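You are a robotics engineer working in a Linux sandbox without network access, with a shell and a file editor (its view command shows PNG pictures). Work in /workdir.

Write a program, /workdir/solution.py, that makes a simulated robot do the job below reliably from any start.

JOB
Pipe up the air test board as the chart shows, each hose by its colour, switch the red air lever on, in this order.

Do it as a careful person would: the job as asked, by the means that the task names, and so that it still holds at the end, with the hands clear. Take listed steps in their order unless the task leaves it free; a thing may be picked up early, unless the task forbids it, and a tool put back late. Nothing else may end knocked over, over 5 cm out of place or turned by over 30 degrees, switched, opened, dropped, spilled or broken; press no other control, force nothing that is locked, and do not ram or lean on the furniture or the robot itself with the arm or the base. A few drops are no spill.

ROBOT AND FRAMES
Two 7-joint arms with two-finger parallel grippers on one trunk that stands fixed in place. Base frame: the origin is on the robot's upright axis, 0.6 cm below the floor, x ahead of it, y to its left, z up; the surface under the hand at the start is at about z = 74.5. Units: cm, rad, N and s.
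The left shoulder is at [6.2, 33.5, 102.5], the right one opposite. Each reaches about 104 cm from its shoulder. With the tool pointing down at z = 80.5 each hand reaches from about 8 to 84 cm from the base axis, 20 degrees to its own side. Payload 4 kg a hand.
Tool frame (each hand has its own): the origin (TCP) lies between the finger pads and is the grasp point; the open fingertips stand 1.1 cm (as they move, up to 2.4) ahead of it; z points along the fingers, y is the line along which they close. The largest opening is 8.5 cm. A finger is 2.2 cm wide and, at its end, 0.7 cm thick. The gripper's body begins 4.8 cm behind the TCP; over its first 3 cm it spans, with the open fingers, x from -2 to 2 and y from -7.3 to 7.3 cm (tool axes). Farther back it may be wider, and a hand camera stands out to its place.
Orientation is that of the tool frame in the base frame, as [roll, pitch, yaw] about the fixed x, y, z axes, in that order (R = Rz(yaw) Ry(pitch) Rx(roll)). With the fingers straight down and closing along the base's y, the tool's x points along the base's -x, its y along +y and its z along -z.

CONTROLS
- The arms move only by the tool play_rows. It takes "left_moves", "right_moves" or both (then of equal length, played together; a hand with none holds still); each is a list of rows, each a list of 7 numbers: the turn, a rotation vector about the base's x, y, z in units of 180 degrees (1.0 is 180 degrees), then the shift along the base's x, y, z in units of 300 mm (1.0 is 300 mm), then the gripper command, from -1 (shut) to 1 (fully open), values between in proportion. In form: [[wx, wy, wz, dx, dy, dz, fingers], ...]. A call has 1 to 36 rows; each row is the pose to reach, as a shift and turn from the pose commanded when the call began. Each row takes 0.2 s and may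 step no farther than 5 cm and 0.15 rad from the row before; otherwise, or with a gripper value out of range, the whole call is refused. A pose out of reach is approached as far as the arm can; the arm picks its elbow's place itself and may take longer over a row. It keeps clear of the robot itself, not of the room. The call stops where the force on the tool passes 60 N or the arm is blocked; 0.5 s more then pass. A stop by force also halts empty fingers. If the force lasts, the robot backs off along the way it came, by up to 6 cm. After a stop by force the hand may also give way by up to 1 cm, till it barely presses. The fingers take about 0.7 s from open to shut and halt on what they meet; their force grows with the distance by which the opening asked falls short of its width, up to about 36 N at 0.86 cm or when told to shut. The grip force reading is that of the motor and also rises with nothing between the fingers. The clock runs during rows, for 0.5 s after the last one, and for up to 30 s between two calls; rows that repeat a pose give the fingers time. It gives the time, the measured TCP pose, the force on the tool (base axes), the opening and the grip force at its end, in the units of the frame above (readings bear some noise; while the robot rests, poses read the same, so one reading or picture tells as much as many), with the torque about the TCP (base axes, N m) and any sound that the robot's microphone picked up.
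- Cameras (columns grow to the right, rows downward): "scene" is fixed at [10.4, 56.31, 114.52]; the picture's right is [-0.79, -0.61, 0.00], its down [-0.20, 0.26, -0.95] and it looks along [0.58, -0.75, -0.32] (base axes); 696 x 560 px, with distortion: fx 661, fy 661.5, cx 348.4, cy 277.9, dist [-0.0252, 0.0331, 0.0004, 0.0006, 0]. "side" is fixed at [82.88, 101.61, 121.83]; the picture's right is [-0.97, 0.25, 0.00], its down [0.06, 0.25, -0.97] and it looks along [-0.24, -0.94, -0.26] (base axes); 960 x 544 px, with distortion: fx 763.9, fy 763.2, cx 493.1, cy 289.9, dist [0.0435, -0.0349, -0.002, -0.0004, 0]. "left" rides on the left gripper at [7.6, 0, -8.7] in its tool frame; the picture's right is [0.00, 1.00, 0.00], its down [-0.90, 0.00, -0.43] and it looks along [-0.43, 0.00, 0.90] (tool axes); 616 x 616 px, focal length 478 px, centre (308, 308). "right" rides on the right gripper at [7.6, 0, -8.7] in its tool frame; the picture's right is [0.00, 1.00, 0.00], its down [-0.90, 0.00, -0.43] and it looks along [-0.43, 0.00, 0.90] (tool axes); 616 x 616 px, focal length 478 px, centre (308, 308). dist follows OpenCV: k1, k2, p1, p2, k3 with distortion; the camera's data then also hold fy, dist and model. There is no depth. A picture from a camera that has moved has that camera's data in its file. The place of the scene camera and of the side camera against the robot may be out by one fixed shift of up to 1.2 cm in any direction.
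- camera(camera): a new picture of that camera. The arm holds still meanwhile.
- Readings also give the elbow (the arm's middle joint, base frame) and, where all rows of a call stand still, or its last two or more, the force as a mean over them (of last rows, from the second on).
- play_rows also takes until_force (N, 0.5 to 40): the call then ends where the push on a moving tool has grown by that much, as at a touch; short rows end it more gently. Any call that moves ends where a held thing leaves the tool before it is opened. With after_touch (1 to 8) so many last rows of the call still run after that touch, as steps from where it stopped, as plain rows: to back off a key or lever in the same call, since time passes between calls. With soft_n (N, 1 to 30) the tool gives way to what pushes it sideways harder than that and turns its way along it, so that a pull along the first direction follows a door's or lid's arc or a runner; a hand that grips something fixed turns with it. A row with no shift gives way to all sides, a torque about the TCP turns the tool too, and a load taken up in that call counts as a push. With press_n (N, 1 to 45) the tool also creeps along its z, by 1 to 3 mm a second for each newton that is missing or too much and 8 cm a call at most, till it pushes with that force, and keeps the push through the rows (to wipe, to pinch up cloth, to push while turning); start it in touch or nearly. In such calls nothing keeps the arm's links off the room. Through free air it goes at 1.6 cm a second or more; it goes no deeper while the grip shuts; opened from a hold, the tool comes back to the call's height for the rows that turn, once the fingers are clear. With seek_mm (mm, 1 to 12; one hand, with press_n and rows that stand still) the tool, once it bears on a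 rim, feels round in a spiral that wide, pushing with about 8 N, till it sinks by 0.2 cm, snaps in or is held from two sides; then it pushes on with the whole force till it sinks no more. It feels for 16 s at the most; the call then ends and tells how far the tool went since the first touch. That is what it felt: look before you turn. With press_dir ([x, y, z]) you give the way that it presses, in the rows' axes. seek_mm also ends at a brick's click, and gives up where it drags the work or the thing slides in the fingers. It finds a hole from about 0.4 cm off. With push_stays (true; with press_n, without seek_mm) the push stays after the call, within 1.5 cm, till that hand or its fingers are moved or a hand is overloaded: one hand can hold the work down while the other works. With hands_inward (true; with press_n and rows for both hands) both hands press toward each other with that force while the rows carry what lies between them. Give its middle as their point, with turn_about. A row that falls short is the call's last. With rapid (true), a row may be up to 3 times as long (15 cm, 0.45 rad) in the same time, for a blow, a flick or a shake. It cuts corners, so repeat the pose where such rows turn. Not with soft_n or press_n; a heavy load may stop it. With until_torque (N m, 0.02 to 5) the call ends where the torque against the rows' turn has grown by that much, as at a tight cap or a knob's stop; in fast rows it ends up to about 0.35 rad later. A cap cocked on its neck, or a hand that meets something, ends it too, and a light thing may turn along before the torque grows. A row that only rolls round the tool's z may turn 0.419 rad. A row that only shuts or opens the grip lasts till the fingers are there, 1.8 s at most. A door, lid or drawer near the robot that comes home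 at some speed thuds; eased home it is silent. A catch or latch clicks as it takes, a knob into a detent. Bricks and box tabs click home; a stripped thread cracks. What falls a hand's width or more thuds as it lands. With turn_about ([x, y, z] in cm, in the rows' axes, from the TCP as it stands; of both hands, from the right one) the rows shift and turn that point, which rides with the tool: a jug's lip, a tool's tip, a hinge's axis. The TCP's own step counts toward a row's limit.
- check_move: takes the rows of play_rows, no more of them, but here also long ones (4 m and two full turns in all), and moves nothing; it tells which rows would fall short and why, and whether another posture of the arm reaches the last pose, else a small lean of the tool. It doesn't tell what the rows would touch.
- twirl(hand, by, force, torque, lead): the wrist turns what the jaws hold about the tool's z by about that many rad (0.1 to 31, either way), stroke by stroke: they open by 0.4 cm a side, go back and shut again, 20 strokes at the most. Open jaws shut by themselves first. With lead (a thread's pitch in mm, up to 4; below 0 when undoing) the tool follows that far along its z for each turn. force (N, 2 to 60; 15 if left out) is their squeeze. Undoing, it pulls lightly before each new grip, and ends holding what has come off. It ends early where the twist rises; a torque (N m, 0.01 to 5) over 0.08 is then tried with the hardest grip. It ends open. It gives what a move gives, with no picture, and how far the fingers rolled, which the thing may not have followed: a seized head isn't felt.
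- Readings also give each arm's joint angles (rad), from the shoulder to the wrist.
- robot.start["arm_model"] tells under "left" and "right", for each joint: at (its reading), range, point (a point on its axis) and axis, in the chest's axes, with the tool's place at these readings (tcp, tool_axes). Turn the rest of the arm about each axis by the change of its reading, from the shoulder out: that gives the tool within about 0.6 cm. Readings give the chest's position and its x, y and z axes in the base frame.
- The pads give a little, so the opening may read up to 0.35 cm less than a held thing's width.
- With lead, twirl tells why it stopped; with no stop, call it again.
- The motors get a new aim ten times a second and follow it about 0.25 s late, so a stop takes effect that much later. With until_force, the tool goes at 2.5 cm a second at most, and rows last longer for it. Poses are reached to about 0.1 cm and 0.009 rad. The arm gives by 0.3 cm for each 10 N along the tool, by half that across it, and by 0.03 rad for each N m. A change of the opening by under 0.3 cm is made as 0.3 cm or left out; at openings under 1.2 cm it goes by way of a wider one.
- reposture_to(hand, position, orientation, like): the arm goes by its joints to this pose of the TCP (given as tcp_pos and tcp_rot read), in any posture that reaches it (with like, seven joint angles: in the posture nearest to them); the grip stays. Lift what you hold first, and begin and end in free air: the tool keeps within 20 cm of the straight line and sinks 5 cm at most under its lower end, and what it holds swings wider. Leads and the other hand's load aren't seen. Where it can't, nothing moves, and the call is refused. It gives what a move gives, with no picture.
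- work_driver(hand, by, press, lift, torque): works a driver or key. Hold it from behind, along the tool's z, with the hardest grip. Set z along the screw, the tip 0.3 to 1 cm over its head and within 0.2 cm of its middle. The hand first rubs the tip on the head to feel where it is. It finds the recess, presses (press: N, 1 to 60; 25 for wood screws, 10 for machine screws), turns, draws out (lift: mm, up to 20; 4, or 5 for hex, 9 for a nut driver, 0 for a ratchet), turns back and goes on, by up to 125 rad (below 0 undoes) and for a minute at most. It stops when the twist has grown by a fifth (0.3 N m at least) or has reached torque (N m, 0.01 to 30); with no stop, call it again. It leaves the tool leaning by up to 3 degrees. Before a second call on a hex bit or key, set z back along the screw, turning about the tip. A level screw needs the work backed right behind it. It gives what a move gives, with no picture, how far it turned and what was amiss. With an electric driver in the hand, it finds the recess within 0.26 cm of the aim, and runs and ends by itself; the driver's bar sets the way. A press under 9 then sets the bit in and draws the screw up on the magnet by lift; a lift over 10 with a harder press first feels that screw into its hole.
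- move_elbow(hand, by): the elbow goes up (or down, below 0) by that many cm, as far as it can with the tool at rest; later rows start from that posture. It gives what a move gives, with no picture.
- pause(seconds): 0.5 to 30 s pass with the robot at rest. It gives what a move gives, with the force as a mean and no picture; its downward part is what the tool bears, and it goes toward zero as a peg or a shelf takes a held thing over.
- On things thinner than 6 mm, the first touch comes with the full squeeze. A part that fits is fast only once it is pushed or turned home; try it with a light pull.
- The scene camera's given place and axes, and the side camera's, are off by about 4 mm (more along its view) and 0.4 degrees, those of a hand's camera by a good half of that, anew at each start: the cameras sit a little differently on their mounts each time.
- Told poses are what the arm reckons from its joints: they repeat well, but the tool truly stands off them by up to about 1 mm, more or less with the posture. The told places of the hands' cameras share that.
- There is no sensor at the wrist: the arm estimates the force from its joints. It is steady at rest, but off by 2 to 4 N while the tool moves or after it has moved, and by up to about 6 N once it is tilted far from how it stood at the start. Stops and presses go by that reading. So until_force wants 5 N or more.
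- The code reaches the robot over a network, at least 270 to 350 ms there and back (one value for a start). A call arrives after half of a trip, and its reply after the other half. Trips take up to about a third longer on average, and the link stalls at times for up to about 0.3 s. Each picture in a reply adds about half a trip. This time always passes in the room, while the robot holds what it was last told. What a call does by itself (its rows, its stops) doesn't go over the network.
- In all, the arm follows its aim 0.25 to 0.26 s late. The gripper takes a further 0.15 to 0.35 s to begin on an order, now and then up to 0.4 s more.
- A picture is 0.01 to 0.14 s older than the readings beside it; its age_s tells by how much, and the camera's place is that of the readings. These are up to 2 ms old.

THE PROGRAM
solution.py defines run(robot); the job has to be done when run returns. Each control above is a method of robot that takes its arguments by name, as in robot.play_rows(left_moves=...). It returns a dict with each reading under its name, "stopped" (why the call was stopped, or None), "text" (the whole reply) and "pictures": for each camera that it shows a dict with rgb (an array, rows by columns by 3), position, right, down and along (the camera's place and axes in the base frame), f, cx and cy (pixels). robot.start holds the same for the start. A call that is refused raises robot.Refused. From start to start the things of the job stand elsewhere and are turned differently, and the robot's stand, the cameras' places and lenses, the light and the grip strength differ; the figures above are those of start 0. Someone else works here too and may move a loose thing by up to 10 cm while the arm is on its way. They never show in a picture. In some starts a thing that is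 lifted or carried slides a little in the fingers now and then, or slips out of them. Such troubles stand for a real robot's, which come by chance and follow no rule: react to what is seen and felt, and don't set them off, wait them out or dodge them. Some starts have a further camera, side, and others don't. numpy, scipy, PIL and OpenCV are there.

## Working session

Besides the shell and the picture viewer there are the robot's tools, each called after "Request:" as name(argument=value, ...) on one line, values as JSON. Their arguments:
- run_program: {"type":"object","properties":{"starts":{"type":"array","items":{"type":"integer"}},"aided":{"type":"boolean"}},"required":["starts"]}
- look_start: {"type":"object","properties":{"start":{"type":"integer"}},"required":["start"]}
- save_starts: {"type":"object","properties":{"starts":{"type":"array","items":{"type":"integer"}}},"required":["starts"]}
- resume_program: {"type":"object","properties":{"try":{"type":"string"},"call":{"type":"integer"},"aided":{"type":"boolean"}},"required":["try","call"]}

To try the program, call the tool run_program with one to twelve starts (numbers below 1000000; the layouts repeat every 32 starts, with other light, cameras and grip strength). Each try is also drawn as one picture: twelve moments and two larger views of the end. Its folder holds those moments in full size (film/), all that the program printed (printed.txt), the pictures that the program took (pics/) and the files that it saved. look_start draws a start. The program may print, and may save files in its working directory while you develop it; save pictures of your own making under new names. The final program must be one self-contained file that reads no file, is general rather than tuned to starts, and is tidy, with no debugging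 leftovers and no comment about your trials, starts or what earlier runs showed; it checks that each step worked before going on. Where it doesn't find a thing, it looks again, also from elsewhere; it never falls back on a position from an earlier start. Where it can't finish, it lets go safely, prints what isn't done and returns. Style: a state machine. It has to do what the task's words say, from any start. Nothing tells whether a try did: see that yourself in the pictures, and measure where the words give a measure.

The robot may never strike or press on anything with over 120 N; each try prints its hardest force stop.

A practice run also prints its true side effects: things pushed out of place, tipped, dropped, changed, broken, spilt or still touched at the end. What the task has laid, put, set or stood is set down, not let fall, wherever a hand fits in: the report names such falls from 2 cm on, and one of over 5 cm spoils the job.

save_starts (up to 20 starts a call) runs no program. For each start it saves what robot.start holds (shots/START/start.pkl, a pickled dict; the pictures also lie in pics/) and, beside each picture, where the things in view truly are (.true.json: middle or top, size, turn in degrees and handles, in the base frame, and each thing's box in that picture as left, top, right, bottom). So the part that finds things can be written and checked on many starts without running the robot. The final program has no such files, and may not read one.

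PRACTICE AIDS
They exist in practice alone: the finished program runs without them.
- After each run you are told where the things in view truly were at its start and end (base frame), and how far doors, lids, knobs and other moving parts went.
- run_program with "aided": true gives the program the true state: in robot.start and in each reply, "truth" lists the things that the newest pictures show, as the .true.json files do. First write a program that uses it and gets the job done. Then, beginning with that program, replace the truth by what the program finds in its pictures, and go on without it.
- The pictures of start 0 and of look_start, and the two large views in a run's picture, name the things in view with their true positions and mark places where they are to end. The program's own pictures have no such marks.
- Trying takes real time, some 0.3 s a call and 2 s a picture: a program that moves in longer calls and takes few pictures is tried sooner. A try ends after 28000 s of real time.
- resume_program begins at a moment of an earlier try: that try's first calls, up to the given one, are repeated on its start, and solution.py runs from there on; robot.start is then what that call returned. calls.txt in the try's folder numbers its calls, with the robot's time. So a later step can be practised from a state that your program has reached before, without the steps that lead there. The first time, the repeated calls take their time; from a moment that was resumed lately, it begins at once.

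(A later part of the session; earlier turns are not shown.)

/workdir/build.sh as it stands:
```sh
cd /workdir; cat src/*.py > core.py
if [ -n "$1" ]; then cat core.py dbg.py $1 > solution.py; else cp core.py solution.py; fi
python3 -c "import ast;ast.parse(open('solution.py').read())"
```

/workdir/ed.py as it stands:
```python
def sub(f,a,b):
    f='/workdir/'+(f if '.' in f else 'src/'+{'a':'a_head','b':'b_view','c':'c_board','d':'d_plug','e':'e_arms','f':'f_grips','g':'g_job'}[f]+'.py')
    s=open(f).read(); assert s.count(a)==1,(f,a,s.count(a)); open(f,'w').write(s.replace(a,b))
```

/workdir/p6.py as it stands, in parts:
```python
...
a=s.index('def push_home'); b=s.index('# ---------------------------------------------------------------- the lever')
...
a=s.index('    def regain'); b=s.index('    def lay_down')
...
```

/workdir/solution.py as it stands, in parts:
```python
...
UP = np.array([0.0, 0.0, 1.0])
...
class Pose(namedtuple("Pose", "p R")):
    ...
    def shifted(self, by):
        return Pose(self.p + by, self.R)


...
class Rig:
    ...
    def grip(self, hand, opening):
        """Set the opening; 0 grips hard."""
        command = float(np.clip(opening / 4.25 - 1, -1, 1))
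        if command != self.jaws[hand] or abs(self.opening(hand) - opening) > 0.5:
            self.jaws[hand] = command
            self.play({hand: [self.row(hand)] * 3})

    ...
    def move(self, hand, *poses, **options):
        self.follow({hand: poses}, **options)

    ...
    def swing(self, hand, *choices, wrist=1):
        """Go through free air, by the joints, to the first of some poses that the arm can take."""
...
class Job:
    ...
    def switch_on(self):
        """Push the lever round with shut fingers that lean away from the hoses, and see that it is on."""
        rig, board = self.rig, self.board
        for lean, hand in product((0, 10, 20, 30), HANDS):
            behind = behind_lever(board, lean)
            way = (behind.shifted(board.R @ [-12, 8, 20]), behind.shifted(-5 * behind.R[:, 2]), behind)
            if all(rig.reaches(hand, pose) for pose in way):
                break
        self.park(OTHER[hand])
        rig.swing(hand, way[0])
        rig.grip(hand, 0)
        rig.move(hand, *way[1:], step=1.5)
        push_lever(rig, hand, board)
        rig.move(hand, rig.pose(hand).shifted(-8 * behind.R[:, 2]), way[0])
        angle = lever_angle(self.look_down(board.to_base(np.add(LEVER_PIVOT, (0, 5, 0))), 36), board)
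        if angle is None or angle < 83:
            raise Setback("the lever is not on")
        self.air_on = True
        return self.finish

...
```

Request:
run_program(starts=[116,109,117], aided=true)

```text
start 116: the program ran to its end; ended at 549 s after 76 calls; force stops 0; side effects: none; picture: runs/023_start116/film.png
truly, at the start (base frame, cm): yellow hose middle [73.4, 7.3, 74.2]; yellow hose plug middle [65.6, 10.5, 74.5], turned -86.0 degrees; yellow hose plug middle [66.0, 4.9, 74.5], turned -87.0 degrees; blue hose middle [54.1, 9.3, 74.2]; blue hose plug middle [47.4, 15.9, 74.5], turned -118.0 degrees; blue hose plug middle [44.8, 11.0, 74.5], turned -118.0 degrees; green hose middle [72.4, 33.0, 74.2]; green hose plug middle [63.0, 33.4, 74.5], turned -76.0 degrees; green hose plug middle [64.4, 28.0, 74.5], turned -76.0 degrees; red hose middle [54.5, -33.4, 74.2]; red hose plug middle [44.9, -31.2, 74.5], turned -68.0 degrees; red hose plug middle [47.0, -36.4, 74.5], turned -68.0 degrees; black hose middle [57.5, -47.8, 74.2]; black hose plug middle [48.5, -45.3, 74.5], turned -89.0 degrees; black hose plug middle [48.7, -50.9, 74.5], turned -89.0 degrees; red air lever middle [66.1, -5.8, 79.9], turned to 0.0 degrees (shut 0.0, open 90.0)
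truly, at the end (base frame, cm): yellow hose middle [73.4, 7.3, 74.2]; yellow hose plug middle [65.6, 10.5, 74.5], turned -86.0 degrees; yellow hose plug middle [66.0, 4.9, 74.5], turned -87.0 degrees; blue hose middle [54.1, 9.3, 74.2]; blue hose plug middle [47.4, 15.9, 74.5], turned -118.0 degrees; blue hose plug middle [44.8, 11.0, 74.5], turned -118.0 degrees; green hose middle [72.4, 33.0, 74.2]; green hose plug middle [63.0, 33.4, 74.5], turned -76.0 degrees; green hose plug middle [64.4, 28.0, 74.5], turned -76.0 degrees; red hose middle [54.5, -33.4, 74.2]; red hose plug middle [44.9, -31.2, 74.5], turned -68.0 degrees; red hose plug middle [47.0, -36.4, 74.5], turned -68.0 degrees; black hose middle [57.5, -47.8, 74.2]; black hose plug middle [48.5, -45.3, 74.5], turned -89.0 degrees; black hose plug middle [48.7, -50.9, 74.5], turned -89.0 degrees; red air lever middle [66.1, -5.8, 79.9], turned to 0.0 degrees (shut 0.0, open 90.0)
truly, parts that move: red air lever turns from 0 (shut) to 90 (open) degrees: 0 at the start, 0 to 0 on the way, 0 at the end
['Y', 'Y', 'Y', 'Y', 'Y', 'Y', 'Y', 'Y', 'Y', 'Y', 'Y', 'Y'] set()

start 109: the program ran to its end; ended at 541 s after 78 calls; force stops 0; side effects: none; picture: runs/023_start109/film.png
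truly, at the start (base frame, cm): yellow hose middle [58.4, 9.3, 74.5]; yellow hose plug middle [49.2, 11.4, 74.8], turned -86.0 degrees; yellow hose plug middle [49.6, 5.8, 74.8], turned -86.0 degrees; blue hose middle [59.5, 18.8, 74.5]; blue hose plug middle [50.8, 22.3, 74.8], turned -95.0 degrees; blue hose plug middle [50.3, 16.7, 74.8], turned -95.0 degrees; green hose middle [79.2, 30.0, 74.5]; green hose plug middle [70.0, 31.8, 74.8], turned -84.0 degrees; green hose plug middle [70.6, 26.3, 74.8], turned -84.0 degrees; red hose middle [67.3, -33.1, 74.5]; red hose plug middle [58.0, -31.4, 74.8], turned -83.0 degrees; red hose plug middle [58.7, -37.0, 74.8], turned -83.0 degrees; black hose middle [52.2, -35.5, 74.5]; black hose plug middle [46.6, -27.4, 74.8], turned -112.0 degrees; black hose plug middle [44.5, -32.6, 74.8], turned -112.0 degrees; red air lever middle [66.8, -1.9, 80.2], turned to 0.0 degrees (shut 0.0, open 90.0)
truly, at the end (base frame, cm): yellow hose middle [58.4, 9.3, 74.5]; yellow hose plug middle [49.2, 11.4, 74.8], turned -86.0 degrees; yellow hose plug middle [49.6, 5.8, 74.8], turned -86.0 degrees; blue hose middle [59.5, 18.8, 74.5]; blue hose plug middle [50.8, 22.3, 74.8], turned -95.0 degrees; blue hose plug middle [50.3, 16.7, 74.8], turned -95.0 degrees; green hose middle [79.2, 30.0, 74.5]; green hose plug middle [70.0, 31.8, 74.8], turned -84.0 degrees; green hose plug middle [70.6, 26.3, 74.8], turned -84.0 degrees; red hose middle [67.3, -33.1, 74.5]; red hose plug middle [58.0, -31.4, 74.8], turned -83.0 degrees; red hose plug middle [58.7, -37.0, 74.8], turned -83.0 degrees; black hose middle [52.2, -35.5, 74.5]; black hose plug middle [46.6, -27.4, 74.8], turned -112.0 degrees; black hose plug middle [44.5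, -32.6, 74.8], turned -112.0 degrees; red air lever middle [66.8, -1.9, 80.2], turned to 0.0 degrees (shut 0.0, open 90.0)
truly, parts that move: red air lever turns from 0 (shut) to 90 (open) degrees: 0 at the start, 0 to 0 on the way, 0 at the end
['Y', 'Y', 'Y', 'Y', 'Y', 'xY', 'Y', 'Y', 'Y', 'Y', 'Y', 'Y'] {'it found no way there; nothing moved'}

start 117: the program ran to its end; ended at 546 s after 76 calls; force stops 0; side effects: none; picture: runs/023_start117/film.png
truly, at the start (base frame, cm): yellow hose middle [54.7, 7.2, 73.7]; yellow hose plug middle [45.9, 7.5, 74.0], turned -84.0 degrees; yellow hose plug middle [46.5, 1.9, 74.0], turned -84.0 degrees; blue hose middle [52.5, 16.3, 73.7]; blue hose plug middle [43.9, 19.9, 74.0], turned -95.0 degrees; blue hose plug middle [43.4, 14.3, 74.0], turned -95.0 degrees; green hose middle [55.9, 26.5, 73.7]; green hose plug middle [49.8, 33.6, 74.0], turned -122.0 degrees; green hose plug middle [46.8, 28.8, 74.0], turned -122.0 degrees; red hose middle [51.8, -30.1, 73.7]; red hose plug middle [41.9, -29.8, 74.0], turned -58.0 degrees; red hose plug middle [44.9, -34.5, 74.0], turned -58.0 degrees; black hose middle [68.6, -52.0, 73.7]; black hose plug middle [60.9, -46.5, 74.0], turned -109.0 degrees; black hose plug middle [59.1, -51.8, 74.0], turned -109.0 degrees; red air lever middle [65.8, -1.3, 79.4], turned to 0.0 degrees (shut 0.0, open 90.0)
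truly, at the end (base frame, cm): yellow hose middle [54.7, 7.2, 73.7]; yellow hose plug middle [45.9, 7.5, 74.0], turned -84.0 degrees; yellow hose plug middle [46.5, 1.9, 74.0], turned -84.0 degrees; blue hose middle [52.5, 16.3, 73.7]; blue hose plug middle [43.9, 19.9, 74.0], turned -95.0 degrees; blue hose plug middle [43.4, 14.3, 74.0], turned -95.0 degrees; green hose middle [55.9, 26.5, 73.7]; green hose plug middle [49.8, 33.6, 74.0], turned -122.0 degrees; green hose plug middle [46.8, 28.8, 74.0], turned -122.0 degrees; red hose middle [51.8, -30.1, 73.7]; red hose plug middle [41.9, -29.8, 74.0], turned -58.0 degrees; red hose plug middle [44.9, -34.5, 74.0], turned -58.0 degrees; black hose middle [68.6, -52.0, 73.7]; black hose plug middle [60.9, -46.5, 74.0], turned -109.0 degrees; black hose plug middle [59.1, -51.8, 74.0], turned -109.0 degrees; red air lever middle [65.8, -1.3, 79.4], turned to 0.0 degrees (shut 0.0, open 90.0)
truly, parts that move: red air lever turns from 0 (shut) to 90 (open) degrees: 0 at the start, 0 to 0 on the way, 0 at the end
['Y', 'Y', 'Y', 'Y', 'Y', 'Y', 'Y', 'Y', 'Y', 'Y', 'Y', 'Y'] set()
```

```bash
cd /workdir && sh build.sh && md5sum solution.py; grep -h "^REF" runs/023_start*/log.txt | cut -c1-200 | head -20
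```

```text
6c914bbffc93d2b0b8626f230bc7805e  solution.py
REF [ 1.16  0.67 -0.16  1.55 -1.83 -1.09  1.09] [ 0.38  0.59  0.02  1.2  -0.34  1.11 -1.71] [ 47.58 -15.57 100.13] [ 60.39   2.33 102.14]
```

```bash
cd /workdir && python3 - <<'EOF'
from ed import sub
sub('g','''        rig.swing(hand, way[0])
        rig.grip(hand, 0)
        rig.move(hand, *way[1:], step=1.5)
''','''        rig.swing(hand, way[0], way[0].shifted(8 * UP))
        rig.grip(hand, 0)
        rig.move(hand, *way, step=1.5)
''')
EOF
sh build.sh && rm -rf src_v5 && cp -r src src_v5 && md5sum solution.py && diff solution.py runs/022_start123/solution.py
```

```text
8c916bd67a0b67c8c13f6a407676e24c  solution.py
1339c1339
<         rig.swing(hand, way[0], way[0].shifted(8 * UP))
---
>         rig.swing(hand, way[0])
1341c1341
<         rig.move(hand, *way, step=1.5)
---
>         rig.move(hand, *way[1:], step=1.5)
```

Request:
run_program(starts=[124,125,126,127,128,129,130,131,147,151,155,161])

```text
start 124: the program ran to its end; ended at 1178 s after 529 calls; force stops 0; side effects: none; picture: runs/024_start124/film.png
truly, at the start (base frame, cm): yellow hose middle [69.8, 14.6, 73.9]; yellow hose plug middle [60.6, 18.1, 74.2], turned -94.0 degrees; yellow hose plug middle [61.1, 10.4, 74.2], turned -83.0 degrees; blue hose middle [52.5, 14.3, 73.9]; blue hose plug middle [43.5, 16.6, 74.2], turned -86.0 degrees; blue hose plug middle [43.5, 11.0, 74.2], turned -86.0 degrees; green hose middle [64.9, 35.6, 73.9]; green hose plug middle [57.6, 41.5, 74.2], turned -112.0 degrees; green hose plug middle [55.5, 36.4, 74.2], turned -112.0 degrees; red hose middle [55.2, -34.0, 73.9]; red hose plug middle [49.9, -26.2, 74.2], turned -128.0 degrees; red hose plug middle [46.4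, -30.6, 74.2], turned -128.0 degrees; black hose middle [63.2, -39.5, 74.1]; black hose plug middle [53.9, -40.8, 74.3], turned -64.0 degrees; black hose plug middle [56.2, -45.9, 74.2], turned -65.0 degrees; red air lever middle [64.5, 3.6, 79.6], turned to 0.0 degrees (shut 0.0, open 90.0)
truly, at the end (base frame, cm): yellow hose middle [59.0, -3.7, 87.7]; yellow hose plug middle [54.5, -6.6, 78.9], turned 52.0 degrees; yellow hose plug middle [62.6, -0.1, 78.9], turned -9.0 degrees; blue hose middle [62.5, -0.5, 87.1]; blue hose plug middle [70.6, -2.5, 78.9], turned -176.0 degrees; blue hose plug middle [54.7, 2.1, 78.9], turned -159.0 degrees; green hose middle [57.8, -8.2, 87.4]; green hose plug middle [62.3, -13.6, 78.9], turned 128.0 degrees; green hose plug middle [54.6, -2.3, 78.9], turned 136.0 degrees; red hose middle [62.3, -13.6, 87.1]; red hose plug middle [54.4, -11.1, 78.9], turned 7.0 degrees; red hose plug middle [70.3, -16.5, 78.9], turned -2.0 degrees; black hose middle [58.3, -16.5, 87.8]; black hose plug middle [54.3, -15.5, 78.9], turned 5.0 degrees; black hose plug middle [62.2, -18.0, 78.9], turned 1.0 degrees; red air lever middle [62.8, 5.4, 79.6], turned to 90.0 degrees (shut 0.0, open 90.0)
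truly, parts that move: red air lever turns from 0 (shut) to 90 (open) degrees: 0 at the start, 0 to 90 on the way, 90 at the end
All hoses are piped up and the air is on.

start 125: the program ran to its end; ended at 1273 s after 551 calls; force stops 0; side effects: none; picture: runs/024_start125/film.png
truly, at the start (base frame, cm): yellow hose middle [54.8, 6.8, 77.5]; yellow hose plug middle [49.2, 13.7, 75.4], turned -120.0 degrees; yellow hose plug middle [46.4, 8.8, 75.4], turned -120.0 degrees; blue hose middle [72.5, 20.6, 75.1]; blue hose plug middle [63.3, 22.6, 75.4], turned -85.0 degrees; blue hose plug middle [63.7, 17.1, 75.4], turned -85.0 degrees; green hose middle [57.2, 24.8, 75.1]; green hose plug middle [49.3, 28.6, 75.4], turned -108.0 degrees; green hose plug middle [47.6, 23.2, 75.4], turned -108.0 degrees; red hose middle [74.8, -33.0, 75.1]; red hose plug middle [69.0, -25.6, 75.4], turned -125.0 degrees; red hose plug middle [65.8, -30.1, 75.4], turned -125.0 degrees; black hose middle [74.8, -41.9, 75.1]; black hose plug middle [66.8, -37.2, 75.4], turned -103.0 degrees; black hose plug middle [65.5, -42.6, 75.4], turned -103.0 degrees; red air lever middle [68.2, 5.1, 80.8], turned to 0.0 degrees (shut 0.0, open 90.0)
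truly, at the end (base frame, cm): yellow hose middle [61.9, 0.8, 87.6]; yellow hose plug middle [66.3, 1.5, 80.1], turned -154.0 degrees; yellow hose plug middle [57.9, -4.8, 80.1], turned -135.0 degrees; blue hose middle [65.9, 2.5, 88.1]; blue hose plug middle [74.1, -1.2, 80.1], turned 179.0 degrees; blue hose plug middle [58.4, 4.0, 80.1], turned -164.0 degrees; green hose middle [60.6, -7.3, 88.3]; green hose plug middle [65.5, -12.1, 80.1], turned 90.0 degrees; green hose plug middle [58.1, -0.4, 80.1], turned 131.0 degrees; red hose middle [65.1, -12.7, 88.2]; red hose plug middle [57.6, -9.2, 80.1], turned 10.0 degrees; red hose plug middle [73.3, -15.2, 80.1], turned -4.0 degrees; black hose middle [61.4, -14.7, 89.0]; black hose plug middle [57.4, -13.6, 80.1], turned 3.0 degrees; black hose plug middle [65.2, -16.5, 80.1], turned -6.0 degrees; red air lever middle [66.6, 7.0, 80.8], turned to 90.0 degrees (shut 0.0, open 90.0)
truly, parts that move: red air lever turns from 0 (shut) to 90 (open) degrees: 0 at the start, 0 to 90 on the way, 90 at the end
carry: a move was stopped (stopped in row 16 (left hand): the held thing left the tool; the commanded pose is now the measured one)
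All hoses are piped up and the air is on.

start 126: the program ran to its end; ended at 1315 s after 590 calls; force stops 0; side effects: none; picture: runs/024_start126/film.png
truly, at the start (base frame, cm): yellow hose middle [63.1, 19.8, 75.1]; yellow hose plug middle [54.0, 20.6, 74.6], turned -81.0 degrees; yellow hose plug middle [55.0, 15.0, 74.4], turned -81.0 degrees; blue hose middle [63.3, 34.6, 74.1]; blue hose plug middle [53.9, 34.6, 74.4], turned -72.0 degrees; blue hose plug middle [55.6, 29.2, 74.4], turned -73.0 degrees; green hose middle [71.3, 41.2, 74.1]; green hose plug middle [63.6, 46.7, 74.4], turned -108.0 degrees; green hose plug middle [61.9, 41.3, 74.4], turned -108.0 degrees; red hose middle [56.5, -11.5, 74.9]; red hose plug middle [50.2, -4.9, 74.4], turned -86.0 degrees; red hose plug middle [50.6, -10.5, 74.4], turned -85.0 degrees; black hose middle [63.7, -21.0, 74.1]; black hose plug middle [54.8, -18.1, 74.4], turned -91.0 degrees; black hose plug middle [54.7, -23.7, 74.4], turned -91.0 degrees; red air lever middle [74.3, 12.5, 79.8], turned to 0.0 degrees (shut 0.0, open 90.0)
truly, at the end (base frame, cm): yellow hose middle [67.7, 6.9, 87.9]; yellow hose plug middle [71.9, 9.2, 79.1], turned -163.0 degrees; yellow hose plug middle [62.9, 3.9, 79.1], turned -137.0 degrees; blue hose middle [71.8, 8.8, 87.3]; blue hose plug middle [79.4, 5.6, 79.1], turned 175.0 degrees; blue hose plug middle [64.4, 12.5, 79.1], turned -158.0 degrees; green hose middle [65.7, 1.8, 87.6]; green hose plug middle [69.6, -4.2, 79.1], turned 120.0 degrees; green hose plug middle [63.6, 8.2, 79.1], turned 159.0 degrees; red hose middle [67.2, -6.4, 83.7]; red hose plug middle [77.0, -8.2, 79.1], turned -172.0 degrees; red hose plug middle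 [62.2, -0.5, 79.1], turned -89.0 degrees; black hose middle [65.1, -6.5, 88.0]; black hose plug middle [61.4, -4.8, 79.1], turned 10.0 degrees; black hose plug middle [68.9, -8.5, 79.1], turned -7.0 degrees; red air lever middle [72.9, 14.6, 79.8], turned to 90.0 degrees (shut 0.0, open 90.0)
truly, parts that move: red air lever turns from 0 (shut) to 90 (open) degrees: 0 at the start, 0 to 90 on the way, 90 at the end
plug_in: the plug did not go home in port P
All hoses are piped up and the air is on.

start 127: the program ran to its end; ended at 1588 s after 716 calls; force stops 0; side effects: none; picture: runs/024_start127/film.png
truly, at the start (base frame, cm): yellow hose middle [54.8, 10.1, 74.9]; yellow hose plug middle [48.3, 8.3, 75.0], turned -87.0 degrees; yellow hose plug middle [48.6, 2.7, 75.0], turned -87.0 degrees; blue hose middle [75.6, 23.5, 74.7]; blue hose plug middle [67.5, 28.3, 75.0], turned -103.0 degrees; blue hose plug middle [66.2, 22.9, 75.0], turned -103.0 degrees; green hose middle [51.3, 19.0, 74.7]; green hose plug middle [44.4, 25.4, 75.0], turned -116.0 degrees; green hose plug middle [42.0, 20.3, 75.0], turned -116.0 degrees; red hose middle [61.8, -22.2, 75.8]; red hose plug middle [52.6, -24.5, 75.0], turned -50.0 degrees; red hose plug middle [56.1, -28.9, 75.2], turned -53.0 degrees; black hose middle [75.6, -38.7, 74.7]; black hose plug middle [66.2, -39.9, 75.0], turned -66.0 degrees; black hose plug middle [68.5, -45.0, 75.0], turned -66.0 degrees; red air lever middle [68.8, 4.9, 80.4], turned to 0.0 degrees (shut 0.0, open 90.0)
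truly, at the end (base frame, cm): yellow hose middle [63.1, 1.1, 85.7]; yellow hose plug middle [67.4, 1.1, 79.7], turned -99.0 degrees; yellow hose plug middle [60.1, -6.5, 79.7], turned -62.0 degrees; blue hose middle [67.4, 0.6, 87.9]; blue hose plug middle [75.6, -0.4, 79.7], turned -175.0 degrees; blue hose plug middle [59.3, 2.3, 79.7], turned -166.0 degrees; green hose middle [63.9, -7.5, 88.2]; green hose plug middle [68.8, -12.4, 79.7], turned 136.0 degrees; green hose plug middle [59.7, -2.1, 79.7], turned 164.0 degrees; red hose middle [68.6, -14.2, 87.5]; red hose plug middle [60.6, -10.9, 79.7], turned -16.0 degrees; red hose plug middle [77.0, -14.3, 79.7], turned -30.0 degrees; black hose middle [65.2, -15.9, 88.6]; black hose plug middle [61.1, -15.2, 79.7], turned 17.0 degrees; black hose plug middle [69.2, -16.8, 79.7], turned 11.0 degrees; red air lever middle [66.9, 6.5, 80.4], turned to 90.0 degrees (shut 0.0, open 90.0)
truly, parts that move: red air lever turns from 0 (shut) to 90 (open) degrees: 0 at the start, 0 to 90 on the way, 90 at the end
plug_in: the plug did not go home in port AIR
carry: a move was stopped (stopped in row 10 (left hand): the held thing left the tool; the commanded pose is now the measured one)
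carry: the right hand has lost its hold
All hoses are piped up and the air is on.

start 128: the program ran to its end; ended at 1279 s after 566 calls; force stops 0; side effects: none; picture: runs/024_start128/film.png
truly, at the start (base frame, cm): yellow hose middle [66.0, 4.0, 73.7]; yellow hose plug middle [57.0, 6.8, 74.0], turned -90.0 degrees; yellow hose plug middle [57.0, 1.2, 74.0], turned -90.0 degrees; blue hose middle [53.2, 11.3, 74.0]; blue hose plug middle [44.6, 14.2, 74.0], turned -96.0 degrees; blue hose plug middle [44.0, 8.7, 74.0], turned -96.0 degrees; green hose middle [61.4, 13.7, 73.7]; green hose plug middle [53.5, 18.6, 74.0], turned -105.0 degrees; green hose plug middle [52.0, 13.2, 74.0], turned -105.0 degrees; red hose middle [70.4, -40.5, 73.7]; red hose plug middle [61.0, -39.8, 74.0], turned -77.0 degrees; red hose plug middle [62.3, -45.3, 74.0], turned -77.0 degrees; black hose middle [61.9, -56.1, 73.7]; black hose plug middle [55.0, -49.7, 74.0], turned -116.0 degrees; black hose plug middle [52.6, -54.7, 74.0], turned -116.0 degrees; red air lever middle [63.8, -8.2, 79.3], turned to 0.0 degrees (shut 0.0, open 90.0)
truly, at the end (base frame, cm): yellow hose middle [58.0, -15.6, 87.4]; yellow hose plug middle [61.8, -11.8, 78.7], turned -161.0 degrees; yellow hose plug middle [53.3, -18.0, 78.7], turned -123.0 degrees; blue hose middle [62.1, -12.1, 86.8]; blue hose plug middle [69.6, -14.6, 78.7], turned -179.0 degrees; blue hose plug middle [54.0, -9.2, 78.7], turned -171.0 degrees; green hose middle [56.8, -19.6, 87.2]; green hose plug middle [60.8, -25.3, 78.7], turned 125.0 degrees; green hose plug middle [53.7, -13.6, 78.7], turned 135.0 degrees; red hose middle [60.8, -25.2, 86.8]; red hose plug middle [53.0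, -22.4, 78.7], turned 1.0 degrees; red hose plug middle [68.6, -28.6, 78.7], turned 0.0 degrees; black hose middle [56.7, -27.9, 87.6]; black hose plug middle [52.7, -26.7, 78.7], turned -1.0 degrees; black hose plug middle [60.5, -29.7, 78.7], turned -1.0 degrees; red air lever middle [62.2, -6.3, 79.3], turned to 90.0 degrees (shut 0.0, open 90.0)
truly, parts that move: red air lever turns from 0 (shut) to 90 (open) degrees: 0 at the start, 0 to 90 on the way, 90 at the end
switch_on: the lever is not on
All hoses are piped up and the air is on.

start 129: the program ran to its end; ended at 1208 s after 540 calls; force stops 0; side effects: none; picture: runs/024_start129/film.png
truly, at the start (base frame, cm): yellow hose middle [61.9, 8.1, 74.7]; yellow hose plug middle [53.2, 11.5, 75.0], turned -94.0 degrees; yellow hose plug middle [52.7, 5.9, 75.0], turned -94.0 degrees; blue hose middle [52.6, 13.8, 74.7]; blue hose plug middle [45.5, 16.7, 75.0], turned -117.0 degrees; blue hose plug middle [43.0, 11.7, 75.0], turned -116.0 degrees; green hose middle [69.8, 33.9, 74.7]; green hose plug middle [60.5, 32.7, 75.0], turned -65.0 degrees; green hose plug middle [62.8, 27.6, 75.0], turned -66.0 degrees; red hose middle [47.3, -29.0, 75.6]; red hose plug middle [40.6, -23.6, 75.0], turned -73.0 degrees; red hose plug middle [42.3, -28.9, 75.0], turned -72.0 degrees; black hose middle [69.4, -46.5, 74.7]; black hose plug middle [61.2, -42.0, 75.0], turned -102.0 degrees; black hose plug middle [60.0, -47.4, 75.0], turned -102.0 degrees; red air lever middle [61.2, -2.9, 80.4], turned to 0.0 degrees (shut 0.0, open 90.0)
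truly, at the end (base frame, cm): yellow hose middle [55.8, -10.5, 88.5]; yellow hose plug middle [59.4, -6.5, 79.7], turned -160.0 degrees; yellow hose plug middle [51.3, -13.2, 79.7], turned -126.0 degrees; blue hose middle [60.4, -7.1, 87.4]; blue hose plug middle [67.3, -8.9, 79.7], turned -172.0 degrees; blue hose plug middle [51.4, -4.5, 79.7], turned -172.0 degrees; green hose middle [54.8, -14.5, 88.3]; green hose plug middle [59.2, -20.1, 79.7], turned 128.0 degrees; green hose plug middle [51.4, -8.8, 79.7], turned 134.0 degrees; red hose middle [59.6, -21.5, 84.0]; red hose plug middle [51.3, -17.7, 79.7], turned -21.0 degrees; red hose plug middle [67.1, -22.9, 79.7], turned -131.0 degrees; black hose middle [55.2, -23.0, 88.7]; black hose plug middle [51.2, -22.0, 79.7], turned 10.0 degrees; black hose plug middle [59.2, -24.5, 79.7], turned 5.0 degrees; red air lever middle [59.4, -1.1, 80.4], turned to 90.0 degrees (shut 0.0, open 90.0)
truly, parts that move: red air lever turns from 0 (shut) to 90 (open) degrees: 0 at the start, 0 to 90 on the way, 90 at the end
All hoses are piped up and the air is on.

start 130: the program ran to its end; ended at 1563 s after 671 calls; force stops 0; side effects: none; picture: runs/024_start130/film.png
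truly, at the start (base frame, cm): yellow hose middle [60.7, 10.9, 76.0]; yellow hose plug middle [51.8, 12.2, 75.1], turned -86.0 degrees; yellow hose plug middle [52.4, 6.6, 74.9], turned -85.0 degrees; blue hose middle [74.6, 33.7, 74.7]; blue hose plug middle [65.2, 31.8, 75.0], turned -58.0 degrees; blue hose plug middle [69.2, 25.6, 74.9], turned -51.0 degrees; green hose middle [71.2, 36.6, 74.9]; green hose plug middle [63.4, 42.0, 74.9], turned -107.0 degrees; green hose plug middle [61.8, 36.6, 75.0], turned -108.0 degrees; red hose middle [62.6, -21.2, 75.3]; red hose plug middle [53.9, -17.9, 74.9], turned -61.0 degrees; red hose plug middle [56.6, -22.8, 74.9], turned -61.0 degrees; black hose middle [61.8, -27.5, 74.6]; black hose plug middle [53.0, -30.8, 74.9], turned -52.0 degrees; black hose plug middle [56.4, -35.2, 74.9], turned -52.0 degrees; red air lever middle [71.0, 7.3, 80.3], turned to 0.0 degrees (shut 0.0, open 90.0)
truly, at the end (base frame, cm): yellow hose middle [66.7, 0.3, 88.2]; yellow hose plug middle [69.8, 3.3, 79.6], turned -152.0 degrees; yellow hose plug middle [63.1, -4.7, 79.6], turned -117.0 degrees; blue hose middle [69.8, 3.2, 87.8]; blue hose plug middle [78.1, 2.5, 79.6], turned -175.0 degrees; blue hose plug middle [61.6, 3.9, 79.6], turned -158.0 degrees; green hose middle [66.6, -5.5, 88.1]; green hose plug middle [62.4, -0.4, 79.6], turned -37.0 degrees; green hose plug middle [72.2, -10.1, 79.6], turned -48.0 degrees; red hose middle [73.1, -12.6, 85.0]; red hose plug middle [63.9, -9.1, 79.6], turned -15.0 degrees; red hose plug middle [80.5, -11.3, 79.6], turned -42.0 degrees; black hose middle [68.9, -13.6, 88.5]; black hose plug middle [64.7, -13.4, 79.6], turned 23.0 degrees; black hose plug middle [72.9,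 -14.4, 79.6], turned 14.0 degrees; red air lever middle [68.9, 8.7, 80.3], turned to 90.0 degrees (shut 0.0, open 90.0)
truly, parts that move: red air lever turns from 0 (shut) to 90 (open) degrees: 0 at the start, 0 to 90 on the way, 90 at the end
carry: the left hand has lost its hold
line_up: a move was stopped (stopped in row 5 (right hand): the held thing left the tool; the commanded pose is now the measured one)
line_up: the right hand has lost its hold
switch_on: the lever is not on
All hoses are piped up and the air is on.

start 131: the program ran to its end; ended at 1319 s after 601 calls; force stops 0; side effects: none; picture: runs/024_start131/film.png
truly, at the start (base frame, cm): yellow hose middle [50.8, 15.5, 75.4]; yellow hose plug middle [41.6, 14.4, 75.0], turned -66.0 degrees; yellow hose plug middle [44.0, 9.3, 74.9], turned -65.0 degrees; blue hose middle [67.5, 25.8, 74.6]; blue hose plug middle [58.1, 26.3, 74.9], turned -76.0 degrees; blue hose plug middle [59.5, 20.8, 74.9], turned -76.0 degrees; green hose middle [60.0, 32.9, 74.6]; green hose plug middle [52.7, 38.8, 74.9], turned -112.0 degrees; green hose plug middle [50.6, 33.6, 74.9], turned -112.0 degrees; red hose middle [51.6, -19.9, 74.6]; red hose plug middle [43.9, -13.8, 74.9], turned -100.0 degrees; red hose plug middle [43.0, -19.3, 74.9], turned -99.0 degrees; black hose middle [68.4, -32.4, 74.6]; black hose plug middle [59.2, -34.4, 74.9], turned -60.0 degrees; black hose plug middle [62.0, -39.3, 74.9], turned -60.0 degrees; red air lever middle [64.5, 9.1, 80.3], turned to 0.0 degrees (shut 0.0, open 90.0)
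truly, at the end (base frame, cm): yellow hose middle [58.9, 1.9, 88.3]; yellow hose plug middle [62.6, 5.4, 79.6], turned -156.0 degrees; yellow hose plug middle [54.5, -1.2, 79.6], turned -129.0 degrees; blue hose middle [62.5, 5.1, 87.8]; blue hose plug middle [70.6, 3.1, 79.6], turned -174.0 degrees; blue hose plug middle [54.6, 7.6, 79.6], turned -152.0 degrees; green hose middle [57.7, -2.5, 88.1]; green hose plug middle [62.4, -8.1, 79.6], turned 95.0 degrees; green hose plug middle [54.6, 3.2, 79.6], turned 143.0 degrees; red hose middle [62.9, -8.7, 87.5]; red hose plug middle [54.4, -5.6, 79.7], turned 8.0 degrees; red hose plug middle [70.3, -11.0, 79.6], turned -43.0 degrees; black hose middle [58.4, -11.1, 88.5]; black hose plug middle [54.4, -10.0, 79.6], turned 9.0 degrees; black hose plug middle [62.3, -12.6, 79.6], turned -1.0 degrees; red air lever middle [62.7, 10.9, 80.3], turned to 90.0 degrees (shut 0.0, open 90.0)
truly, parts that move: red air lever turns from 0 (shut) to 90 (open) degrees: 0 at the start, 0 to 90 on the way, 90 at the end
carry: a move was stopped (stopped in row 19 (left hand): the held thing left the tool; the commanded pose is now the measured one)
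carry: a move was stopped (stopped in row 6 (left hand): the held thing left the tool; the commanded pose is now the measured one)
All hoses are piped up and the air is on.

start 147: the program ran to its end; ended at 1253 s after 547 calls; force stops 0; side effects: none; picture: runs/024_start147/film.png
truly, at the start (base frame, cm): yellow hose middle [48.0, 12.5, 74.3]; yellow hose plug middle [42.7, 12.8, 73.8], turned -110.0 degrees; yellow hose plug middle [40.8, 7.5, 73.8], turned -110.0 degrees; blue hose middle [56.4, 30.6, 73.5]; blue hose plug middle [47.1, 28.7, 73.8], turned -61.0 degrees; blue hose plug middle [49.9, 23.8, 73.8], turned -61.0 degrees; green hose middle [55.5, 46.6, 73.5]; green hose plug middle [46.8, 43.1, 73.8], turned -51.0 degrees; green hose plug middle [50.3, 38.8, 73.8], turned -51.0 degrees; red hose middle [53.8, -17.7, 74.5]; red hose plug middle [44.2, -16.7, 73.8], turned -70.0 degrees; red hose plug middle [46.1, -22.0, 73.8], turned -70.0 degrees; black hose middle [54.3, -37.7, 73.5]; black hose plug middle [47.6, -31.1, 73.8], turned -117.0 degrees; black hose plug middle [45.0, -36.1, 73.8], turned -117.0 degrees; red air lever middle [62.3, 7.8, 79.2], turned to 0.0 degrees (shut 0.0, open 90.0)
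truly, at the end (base frame, cm): yellow hose middle [59.4, 1.2, 85.7]; yellow hose plug middle [60.6, 4.0, 78.5], turned -112.0 degrees; yellow hose plug middle [52.7, -2.9, 78.5], turned -175.0 degrees; blue hose middle [60.7, 3.5, 86.7]; blue hose plug middle [68.6, 1.9, 78.5], turned -177.0 degrees; blue hose plug middle [52.6, 5.9, 78.5], turned -148.0 degrees; green hose middle [57.0, -3.8, 87.0]; green hose plug middle [52.6, 1.5, 78.5], turned -24.0 degrees; green hose plug middle [60.8, -9.5, 78.5], turned -28.0 degrees; red hose middle [61.1, -10.7, 86.4]; red hose plug middle [52.8, -7.3, 78.5], turned 18.0 degrees; red hose plug middle [68.9, -12.1, 78.5], turned -7.0 degrees; black hose middle [56.9, -12.5, 87.4]; black hose plug middle [52.8, -11.7, 78.5], turned 6.0 degrees; black hose plug middle [60.9, -13.9, 78.5], turned 1.0 degrees; red air lever middle [60.5, 9.5, 79.2], turned to 90.0 degrees (shut 0.0, open 90.0)
truly, parts that move: red air lever turns from 0 (shut) to 90 (open) degrees: 0 at the start, 0 to 90 on the way, 90 at the end
pick: a move was stopped (stopped in row 5 (left hand): the held thing left the tool; the commanded pose is now the measured one)
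All hoses are piped up and the air is on.

start 151: the program ran to its end; ended at 1186 s after 547 calls; force stops 0; side effects: none; picture: runs/024_start151/film.png
truly, at the start (base frame, cm): yellow hose middle [56.6, -3.4, 79.3]; yellow hose plug middle [50.3, -0.2, 75.0], turned -94.0 degrees; yellow hose plug middle [49.9, -5.8, 75.0], turned -94.0 degrees; blue hose middle [78.1, 16.8, 74.7]; blue hose plug middle [69.8, 21.2, 75.0], turned -101.0 degrees; blue hose plug middle [68.8, 15.7, 75.0], turned -101.0 degrees; green hose middle [57.8, 25.0, 74.7]; green hose plug middle [50.4, 30.8, 75.0], turned -111.0 degrees; green hose plug middle [48.4, 25.6, 75.0], turned -111.0 degrees; red hose middle [55.9, -34.4, 74.7]; red hose plug middle [47.0, -30.8, 75.0], turned -96.0 degrees; red hose plug middle [46.9, -36.2, 75.0], turned -97.0 degrees; black hose middle [64.5, -57.3, 74.7]; black hose plug middle [60.4, -48.8, 75.0], turned -137.0 degrees; black hose plug middle [56.3, -52.7, 75.0], turned -137.0 degrees; red air lever middle [68.2, -5.0, 80.4], turned to 0.0 degrees (shut 0.0, open 90.0)
truly, at the end (base frame, cm): yellow hose middle [61.2, -6.6, 82.9]; yellow hose plug middle [65.8, -8.4, 79.7], turned -124.0 degrees; yellow hose plug middle [56.8, -13.7, 79.7], turned -180.0 degrees; blue hose middle [65.7, -8.8, 87.9]; blue hose plug middle [73.3, -12.0, 79.7], turned 174.0 degrees; blue hose plug middle [58.3, -5.0, 79.7], turned 180.0 degrees; green hose middle [60.2, -15.7, 88.2]; green hose plug middle [63.5, -21.8, 79.7], turned 115.0 degrees; green hose plug middle [57.5, -9.4, 79.7], turned 130.0 degrees; red hose middle [63.5, -21.7, 87.9]; red hose plug middle [56.1, -18.0, 79.7], turned 4.0 degrees; red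 hose plug middle [70.9, -25.8, 79.7], turned -10.0 degrees; black hose middle [59.1, -24.0, 88.6]; black hose plug middle [55.3, -22.4, 79.7], turned 3.0 degrees; black hose plug middle [62.8, -26.1, 79.7], turned -5.0 degrees; red air lever middle [66.8, -2.9, 80.4], turned to 90.0 degrees (shut 0.0, open 90.0)
truly, parts that move: red air lever turns from 0 (shut) to 90 (open) degrees: 0 at the start, 0 to 90 on the way, 90 at the end
All hoses are piped up and the air is on.

start 155: the program ran to its end; ended at 1196 s after 526 calls; force stops 0; side effects: none; picture: runs/024_start155/film.png
truly, at the start (base frame, cm): yellow hose middle [48.2, 2.3, 76.7]; yellow hose plug middle [40.1, 5.6, 74.7], turned -94.0 degrees; yellow hose plug middle [39.7, 0.0, 74.7], turned -94.0 degrees; blue hose middle [57.5, 15.4, 74.5]; blue hose plug middle [49.8, 21.0, 74.8], turned -108.0 degrees; blue hose plug middle [48.1, 15.5, 74.7], turned -109.0 degrees; green hose middle [47.8, 21.0, 74.4]; green hose plug middle [38.5, 19.8, 74.7], turned -65.0 degrees; green hose plug middle [40.9, 14.7, 74.7], turned -66.0 degrees; red hose middle [47.8, -26.7, 75.0]; red hose plug middle [39.1, -24.8, 74.7], turned -50.0 degrees; red hose plug middle [42.7, -29.1, 74.7], turned -49.0 degrees; black hose middle [48.7, -47.1, 74.4]; black hose plug middle [42.9, -39.7, 74.7], turned -125.0 degrees; black hose plug middle [39.7, -44.3, 74.7], turned -125.0 degrees; red air lever middle [62.6, -0.6, 80.1], turned to 0.0 degrees (shut 0.0, open 90.0)
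truly, at the end (base frame, cm): yellow hose middle [56.9, -6.9, 88.0]; yellow hose plug middle [61.0, -4.4, 79.4], turned -144.0 degrees; yellow hose plug middle [53.3, -11.5, 79.4], turned -126.0 degrees; blue hose middle [61.0, -4.3, 87.6]; blue hose plug middle [69.1, -6.2, 79.4], turned -177.0 degrees; blue hose plug middle [52.9, -2.7, 79.4], turned -165.0 degrees; green hose middle [56.2, -13.0, 87.8]; green hose plug middle [61.6, -17.9, 79.4], turned 131.0 degrees; green hose plug middle [53.1, -7.1, 79.4], turned 141.0 degrees; red hose middle [62.0, -19.7, 84.3]; red hose plug middle [53.6, -15.9, 79.4], turned -13.0 degrees; red hose plug middle [69.7, -20.2, 79.4], turned -138.0 degrees; black hose middle [57.9, -21.0, 88.3]; black hose plug middle [53.8, -20.3, 79.4], turned 2.0 degrees; black hose plug middle [61.9, -22.3, 79.4], turned 3.0 degrees; red air lever middle [60.7, 1.1, 80.1], turned to 90.0 degrees (shut 0.0, open 90.0)
truly, parts that move: red air lever turns from 0 (shut) to 90 (open) degrees: 0 at the start, 0 to 90 on the way, 90 at the end
All hoses are piped up and the air is on.

start 161: the program ran to its end; ended at 1227 s after 568 calls; force stops 0; side effects: none; picture: runs/024_start161/film.png
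truly, at the start (base frame, cm): yellow hose middle [61.9, 8.1, 73.8]; yellow hose plug middle [53.2, 11.5, 74.1], turned -94.0 degrees; yellow hose plug middle [52.7, 5.9, 74.1], turned -94.0 degrees; blue hose middle [52.6, 13.8, 73.8]; blue hose plug middle [45.5, 16.7, 74.1], turned -117.0 degrees; blue hose plug middle [43.0, 11.7, 74.1], turned -116.0 degrees; green hose middle [69.8, 33.9, 73.8]; green hose plug middle [60.5, 32.7, 74.1], turned -65.0 degrees; green hose plug middle [62.8, 27.6, 74.1], turned -66.0 degrees; red hose middle [47.3, -29.0, 74.7]; red hose plug middle [40.6, -23.6, 74.1], turned -73.0 degrees; red hose plug middle [42.3, -28.9, 74.1], turned -72.0 degrees; black hose middle [69.4, -46.5, 73.8]; black hose plug middle [61.2, -42.0, 74.1], turned -102.0 degrees; black hose plug middle [60.0, -47.4, 74.1], turned -102.0 degrees; red air lever middle [61.2, -2.9, 79.5], turned to 0.0 degrees (shut 0.0, open 90.0)
truly, at the end (base frame, cm): yellow hose middle [55.9, -10.7, 87.5]; yellow hose plug middle [59.4, -6.5, 78.8], turned -165.0 degrees; yellow hose plug middle [51.3, -13.2, 78.8], turned -128.0 degrees; blue hose middle [60.4, -7.2, 86.5]; blue hose plug middle [67.3, -8.9, 78.8], turned -175.0 degrees; blue hose plug middle [51.4, -4.4, 78.8], turned -161.0 degrees; green hose middle [54.9, -14.5, 87.3]; green hose plug middle [59.2, -20.1, 78.8], turned 138.0 degrees; green hose plug middle [51.4, -8.8, 78.8], turned 140.0 degrees; red hose middle [59.5, -21.7, 83.1]; red hose plug middle [51.3, -17.7, 78.8], turned -17.0 degrees; red hose plug middle [67.1, -22.9, 78.8], turned -133.0 degrees; black hose middle [55.2, -23.1, 87.7]; black hose plug middle [51.2, -22.0, 78.8], turned 1.0 degrees; black hose plug middle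 [59.1, -24.6, 78.8], turned 4.0 degrees; red air lever middle [59.4, -1.1, 79.5], turned to 90.0 degrees (shut 0.0, open 90.0)
truly, parts that move: red air lever turns from 0 (shut) to 90 (open) degrees: 0 at the start, 0 to 90 on the way, 90 at the end
All hoses are piped up and the air is on.
```

```bash
cd /workdir; for s in 128 130; do tail -78 runs/024_start$s/calls.txt | awk 'NR>1{printf "%s:%.1f:%s ", $1,$2-p,substr($4,1,4)} {p=$2}'; echo; echo; done; python3 - <<'EOF'
import glob,cv2,numpy as np
rows=[]
for s in (128,130):
    fs=sorted(glob.glob(f'runs/024_start{s}/pics/*.png'),key=lambda f:int(f.split('/')[-1].split('_')[0])); r=[]
    for k in (-8,-4,-1):
        im=cv2.imread(fs[k]).astype(np.float32); im=np.clip(im*170/np.percentile(im,75),0,255).astype(np.uint8)
        im=cv2.resize(im,(500,500),interpolation=cv2.INTER_AREA); cv2.putText(im,f'{s} '+fs[k].split('/')[-1],(5,22),0,.7,(0,0,255),2); r.append(im)
    rows.append(np.hstack(r))
cv2.imwrite('v/a.png',np.vstack(rows))
EOF
```

```text
490:0.3:came 491:6.7:repo 492:0.3:came 493:11.1:repo 494:2.4:play 495:4.7:play 496:2.1:play 497:1.4:play 498:1.4:play 499:1.4:play 500:1.5:play 501:1.4:play 502:1.4:play 503:1.4:play 504:1.5:play 505:1.4:play 506:1.4:play 507:1.4:play 508:1.4:play 509:1.5:play 510:1.4:play 511:1.4:play 512:3.3:play 513:3.5:play 514:3.2:play 515:3.4:play 516:2.4:play 517:6.3:repo 518:0.3:came 519:2.0:paus 520:2.5:play 521:1.8:play 522:1.2:play 523:3.0:play 524:1.5:play 525:2.4:repo 526:3.7:repo 527:0.3:came 528:6.2:repo 529:0.4:came 530:3.1:repo 531:0.3:came 532:5.3:repo 533:2.2:play 534:7.9:repo 535:0.3:came 536:6.7:repo 537:0.3:came 538:6.6:repo 539:0.3:came 540:11.1:repo 541:2.7:play 542:4.6:play 543:1.5:play 544:1.4:play 545:1.4:play 546:1.4:play 547:1.4:play 548:1.5:play 549:1.4:play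 550:1.4:play 551:1.5:play 552:1.4:play 553:1.4:play 554:1.4:play 555:1.5:play 556:1.5:play 557:1.4:play 558:1.4:play 559:1.4:play 560:1.4:play 561:2.4:play 562:3.1:play 563:2.4:play 564:4.2:repo 565:0.3:came 566:5.6:repo 

595:11.3:repo 596:0.3:came 597:10.8:repo 598:2.3:play 599:4.6:play 600:1.4:play 601:1.4:play 602:1.4:play 603:1.5:play 604:1.4:play 605:1.5:play 606:1.5:play 607:1.4:play 608:1.4:play 609:1.5:play 610:1.4:play 611:1.4:play 612:1.4:play 613:1.4:play 614:1.4:play 615:3.3:play 616:3.3:play 617:2.9:play 618:3.3:play 619:2.5:play 620:3.4:play 621:2.4:play 622:6.4:repo 623:0.3:came 624:2.0:paus 625:2.2:play 626:2.0:play 627:1.0:play 628:2.2:play 629:1.5:play 630:3.0:repo 631:4.6:repo 632:0.3:came 633:5.5:repo 634:0.4:came 635:3.9:repo 636:0.3:came 637:4.7:repo 638:2.2:play 639:8.4:repo 640:0.3:came 641:4.8:repo 642:0.3:came 643:8.4:repo 644:0.3:came 645:11.0:repo 646:2.4:play 647:4.7:play 648:1.4:play 649:1.4:play 650:1.5:play 651:1.4:play 652:1.4:play 653:1.4:play 654:1.5:play 655:1.4:play 656:1.4:play 657:1.5:play 658:1.4:play 659:1.4:play 660:1.5:play 661:1.6:play 662:1.4:play 663:1.5:play 664:1.4:play 665:1.4:play 666:2.5:play 667:3.1:play 668:2.5:play 669:4.2:repo 670:0.3:came 671:5.6:repo 
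```

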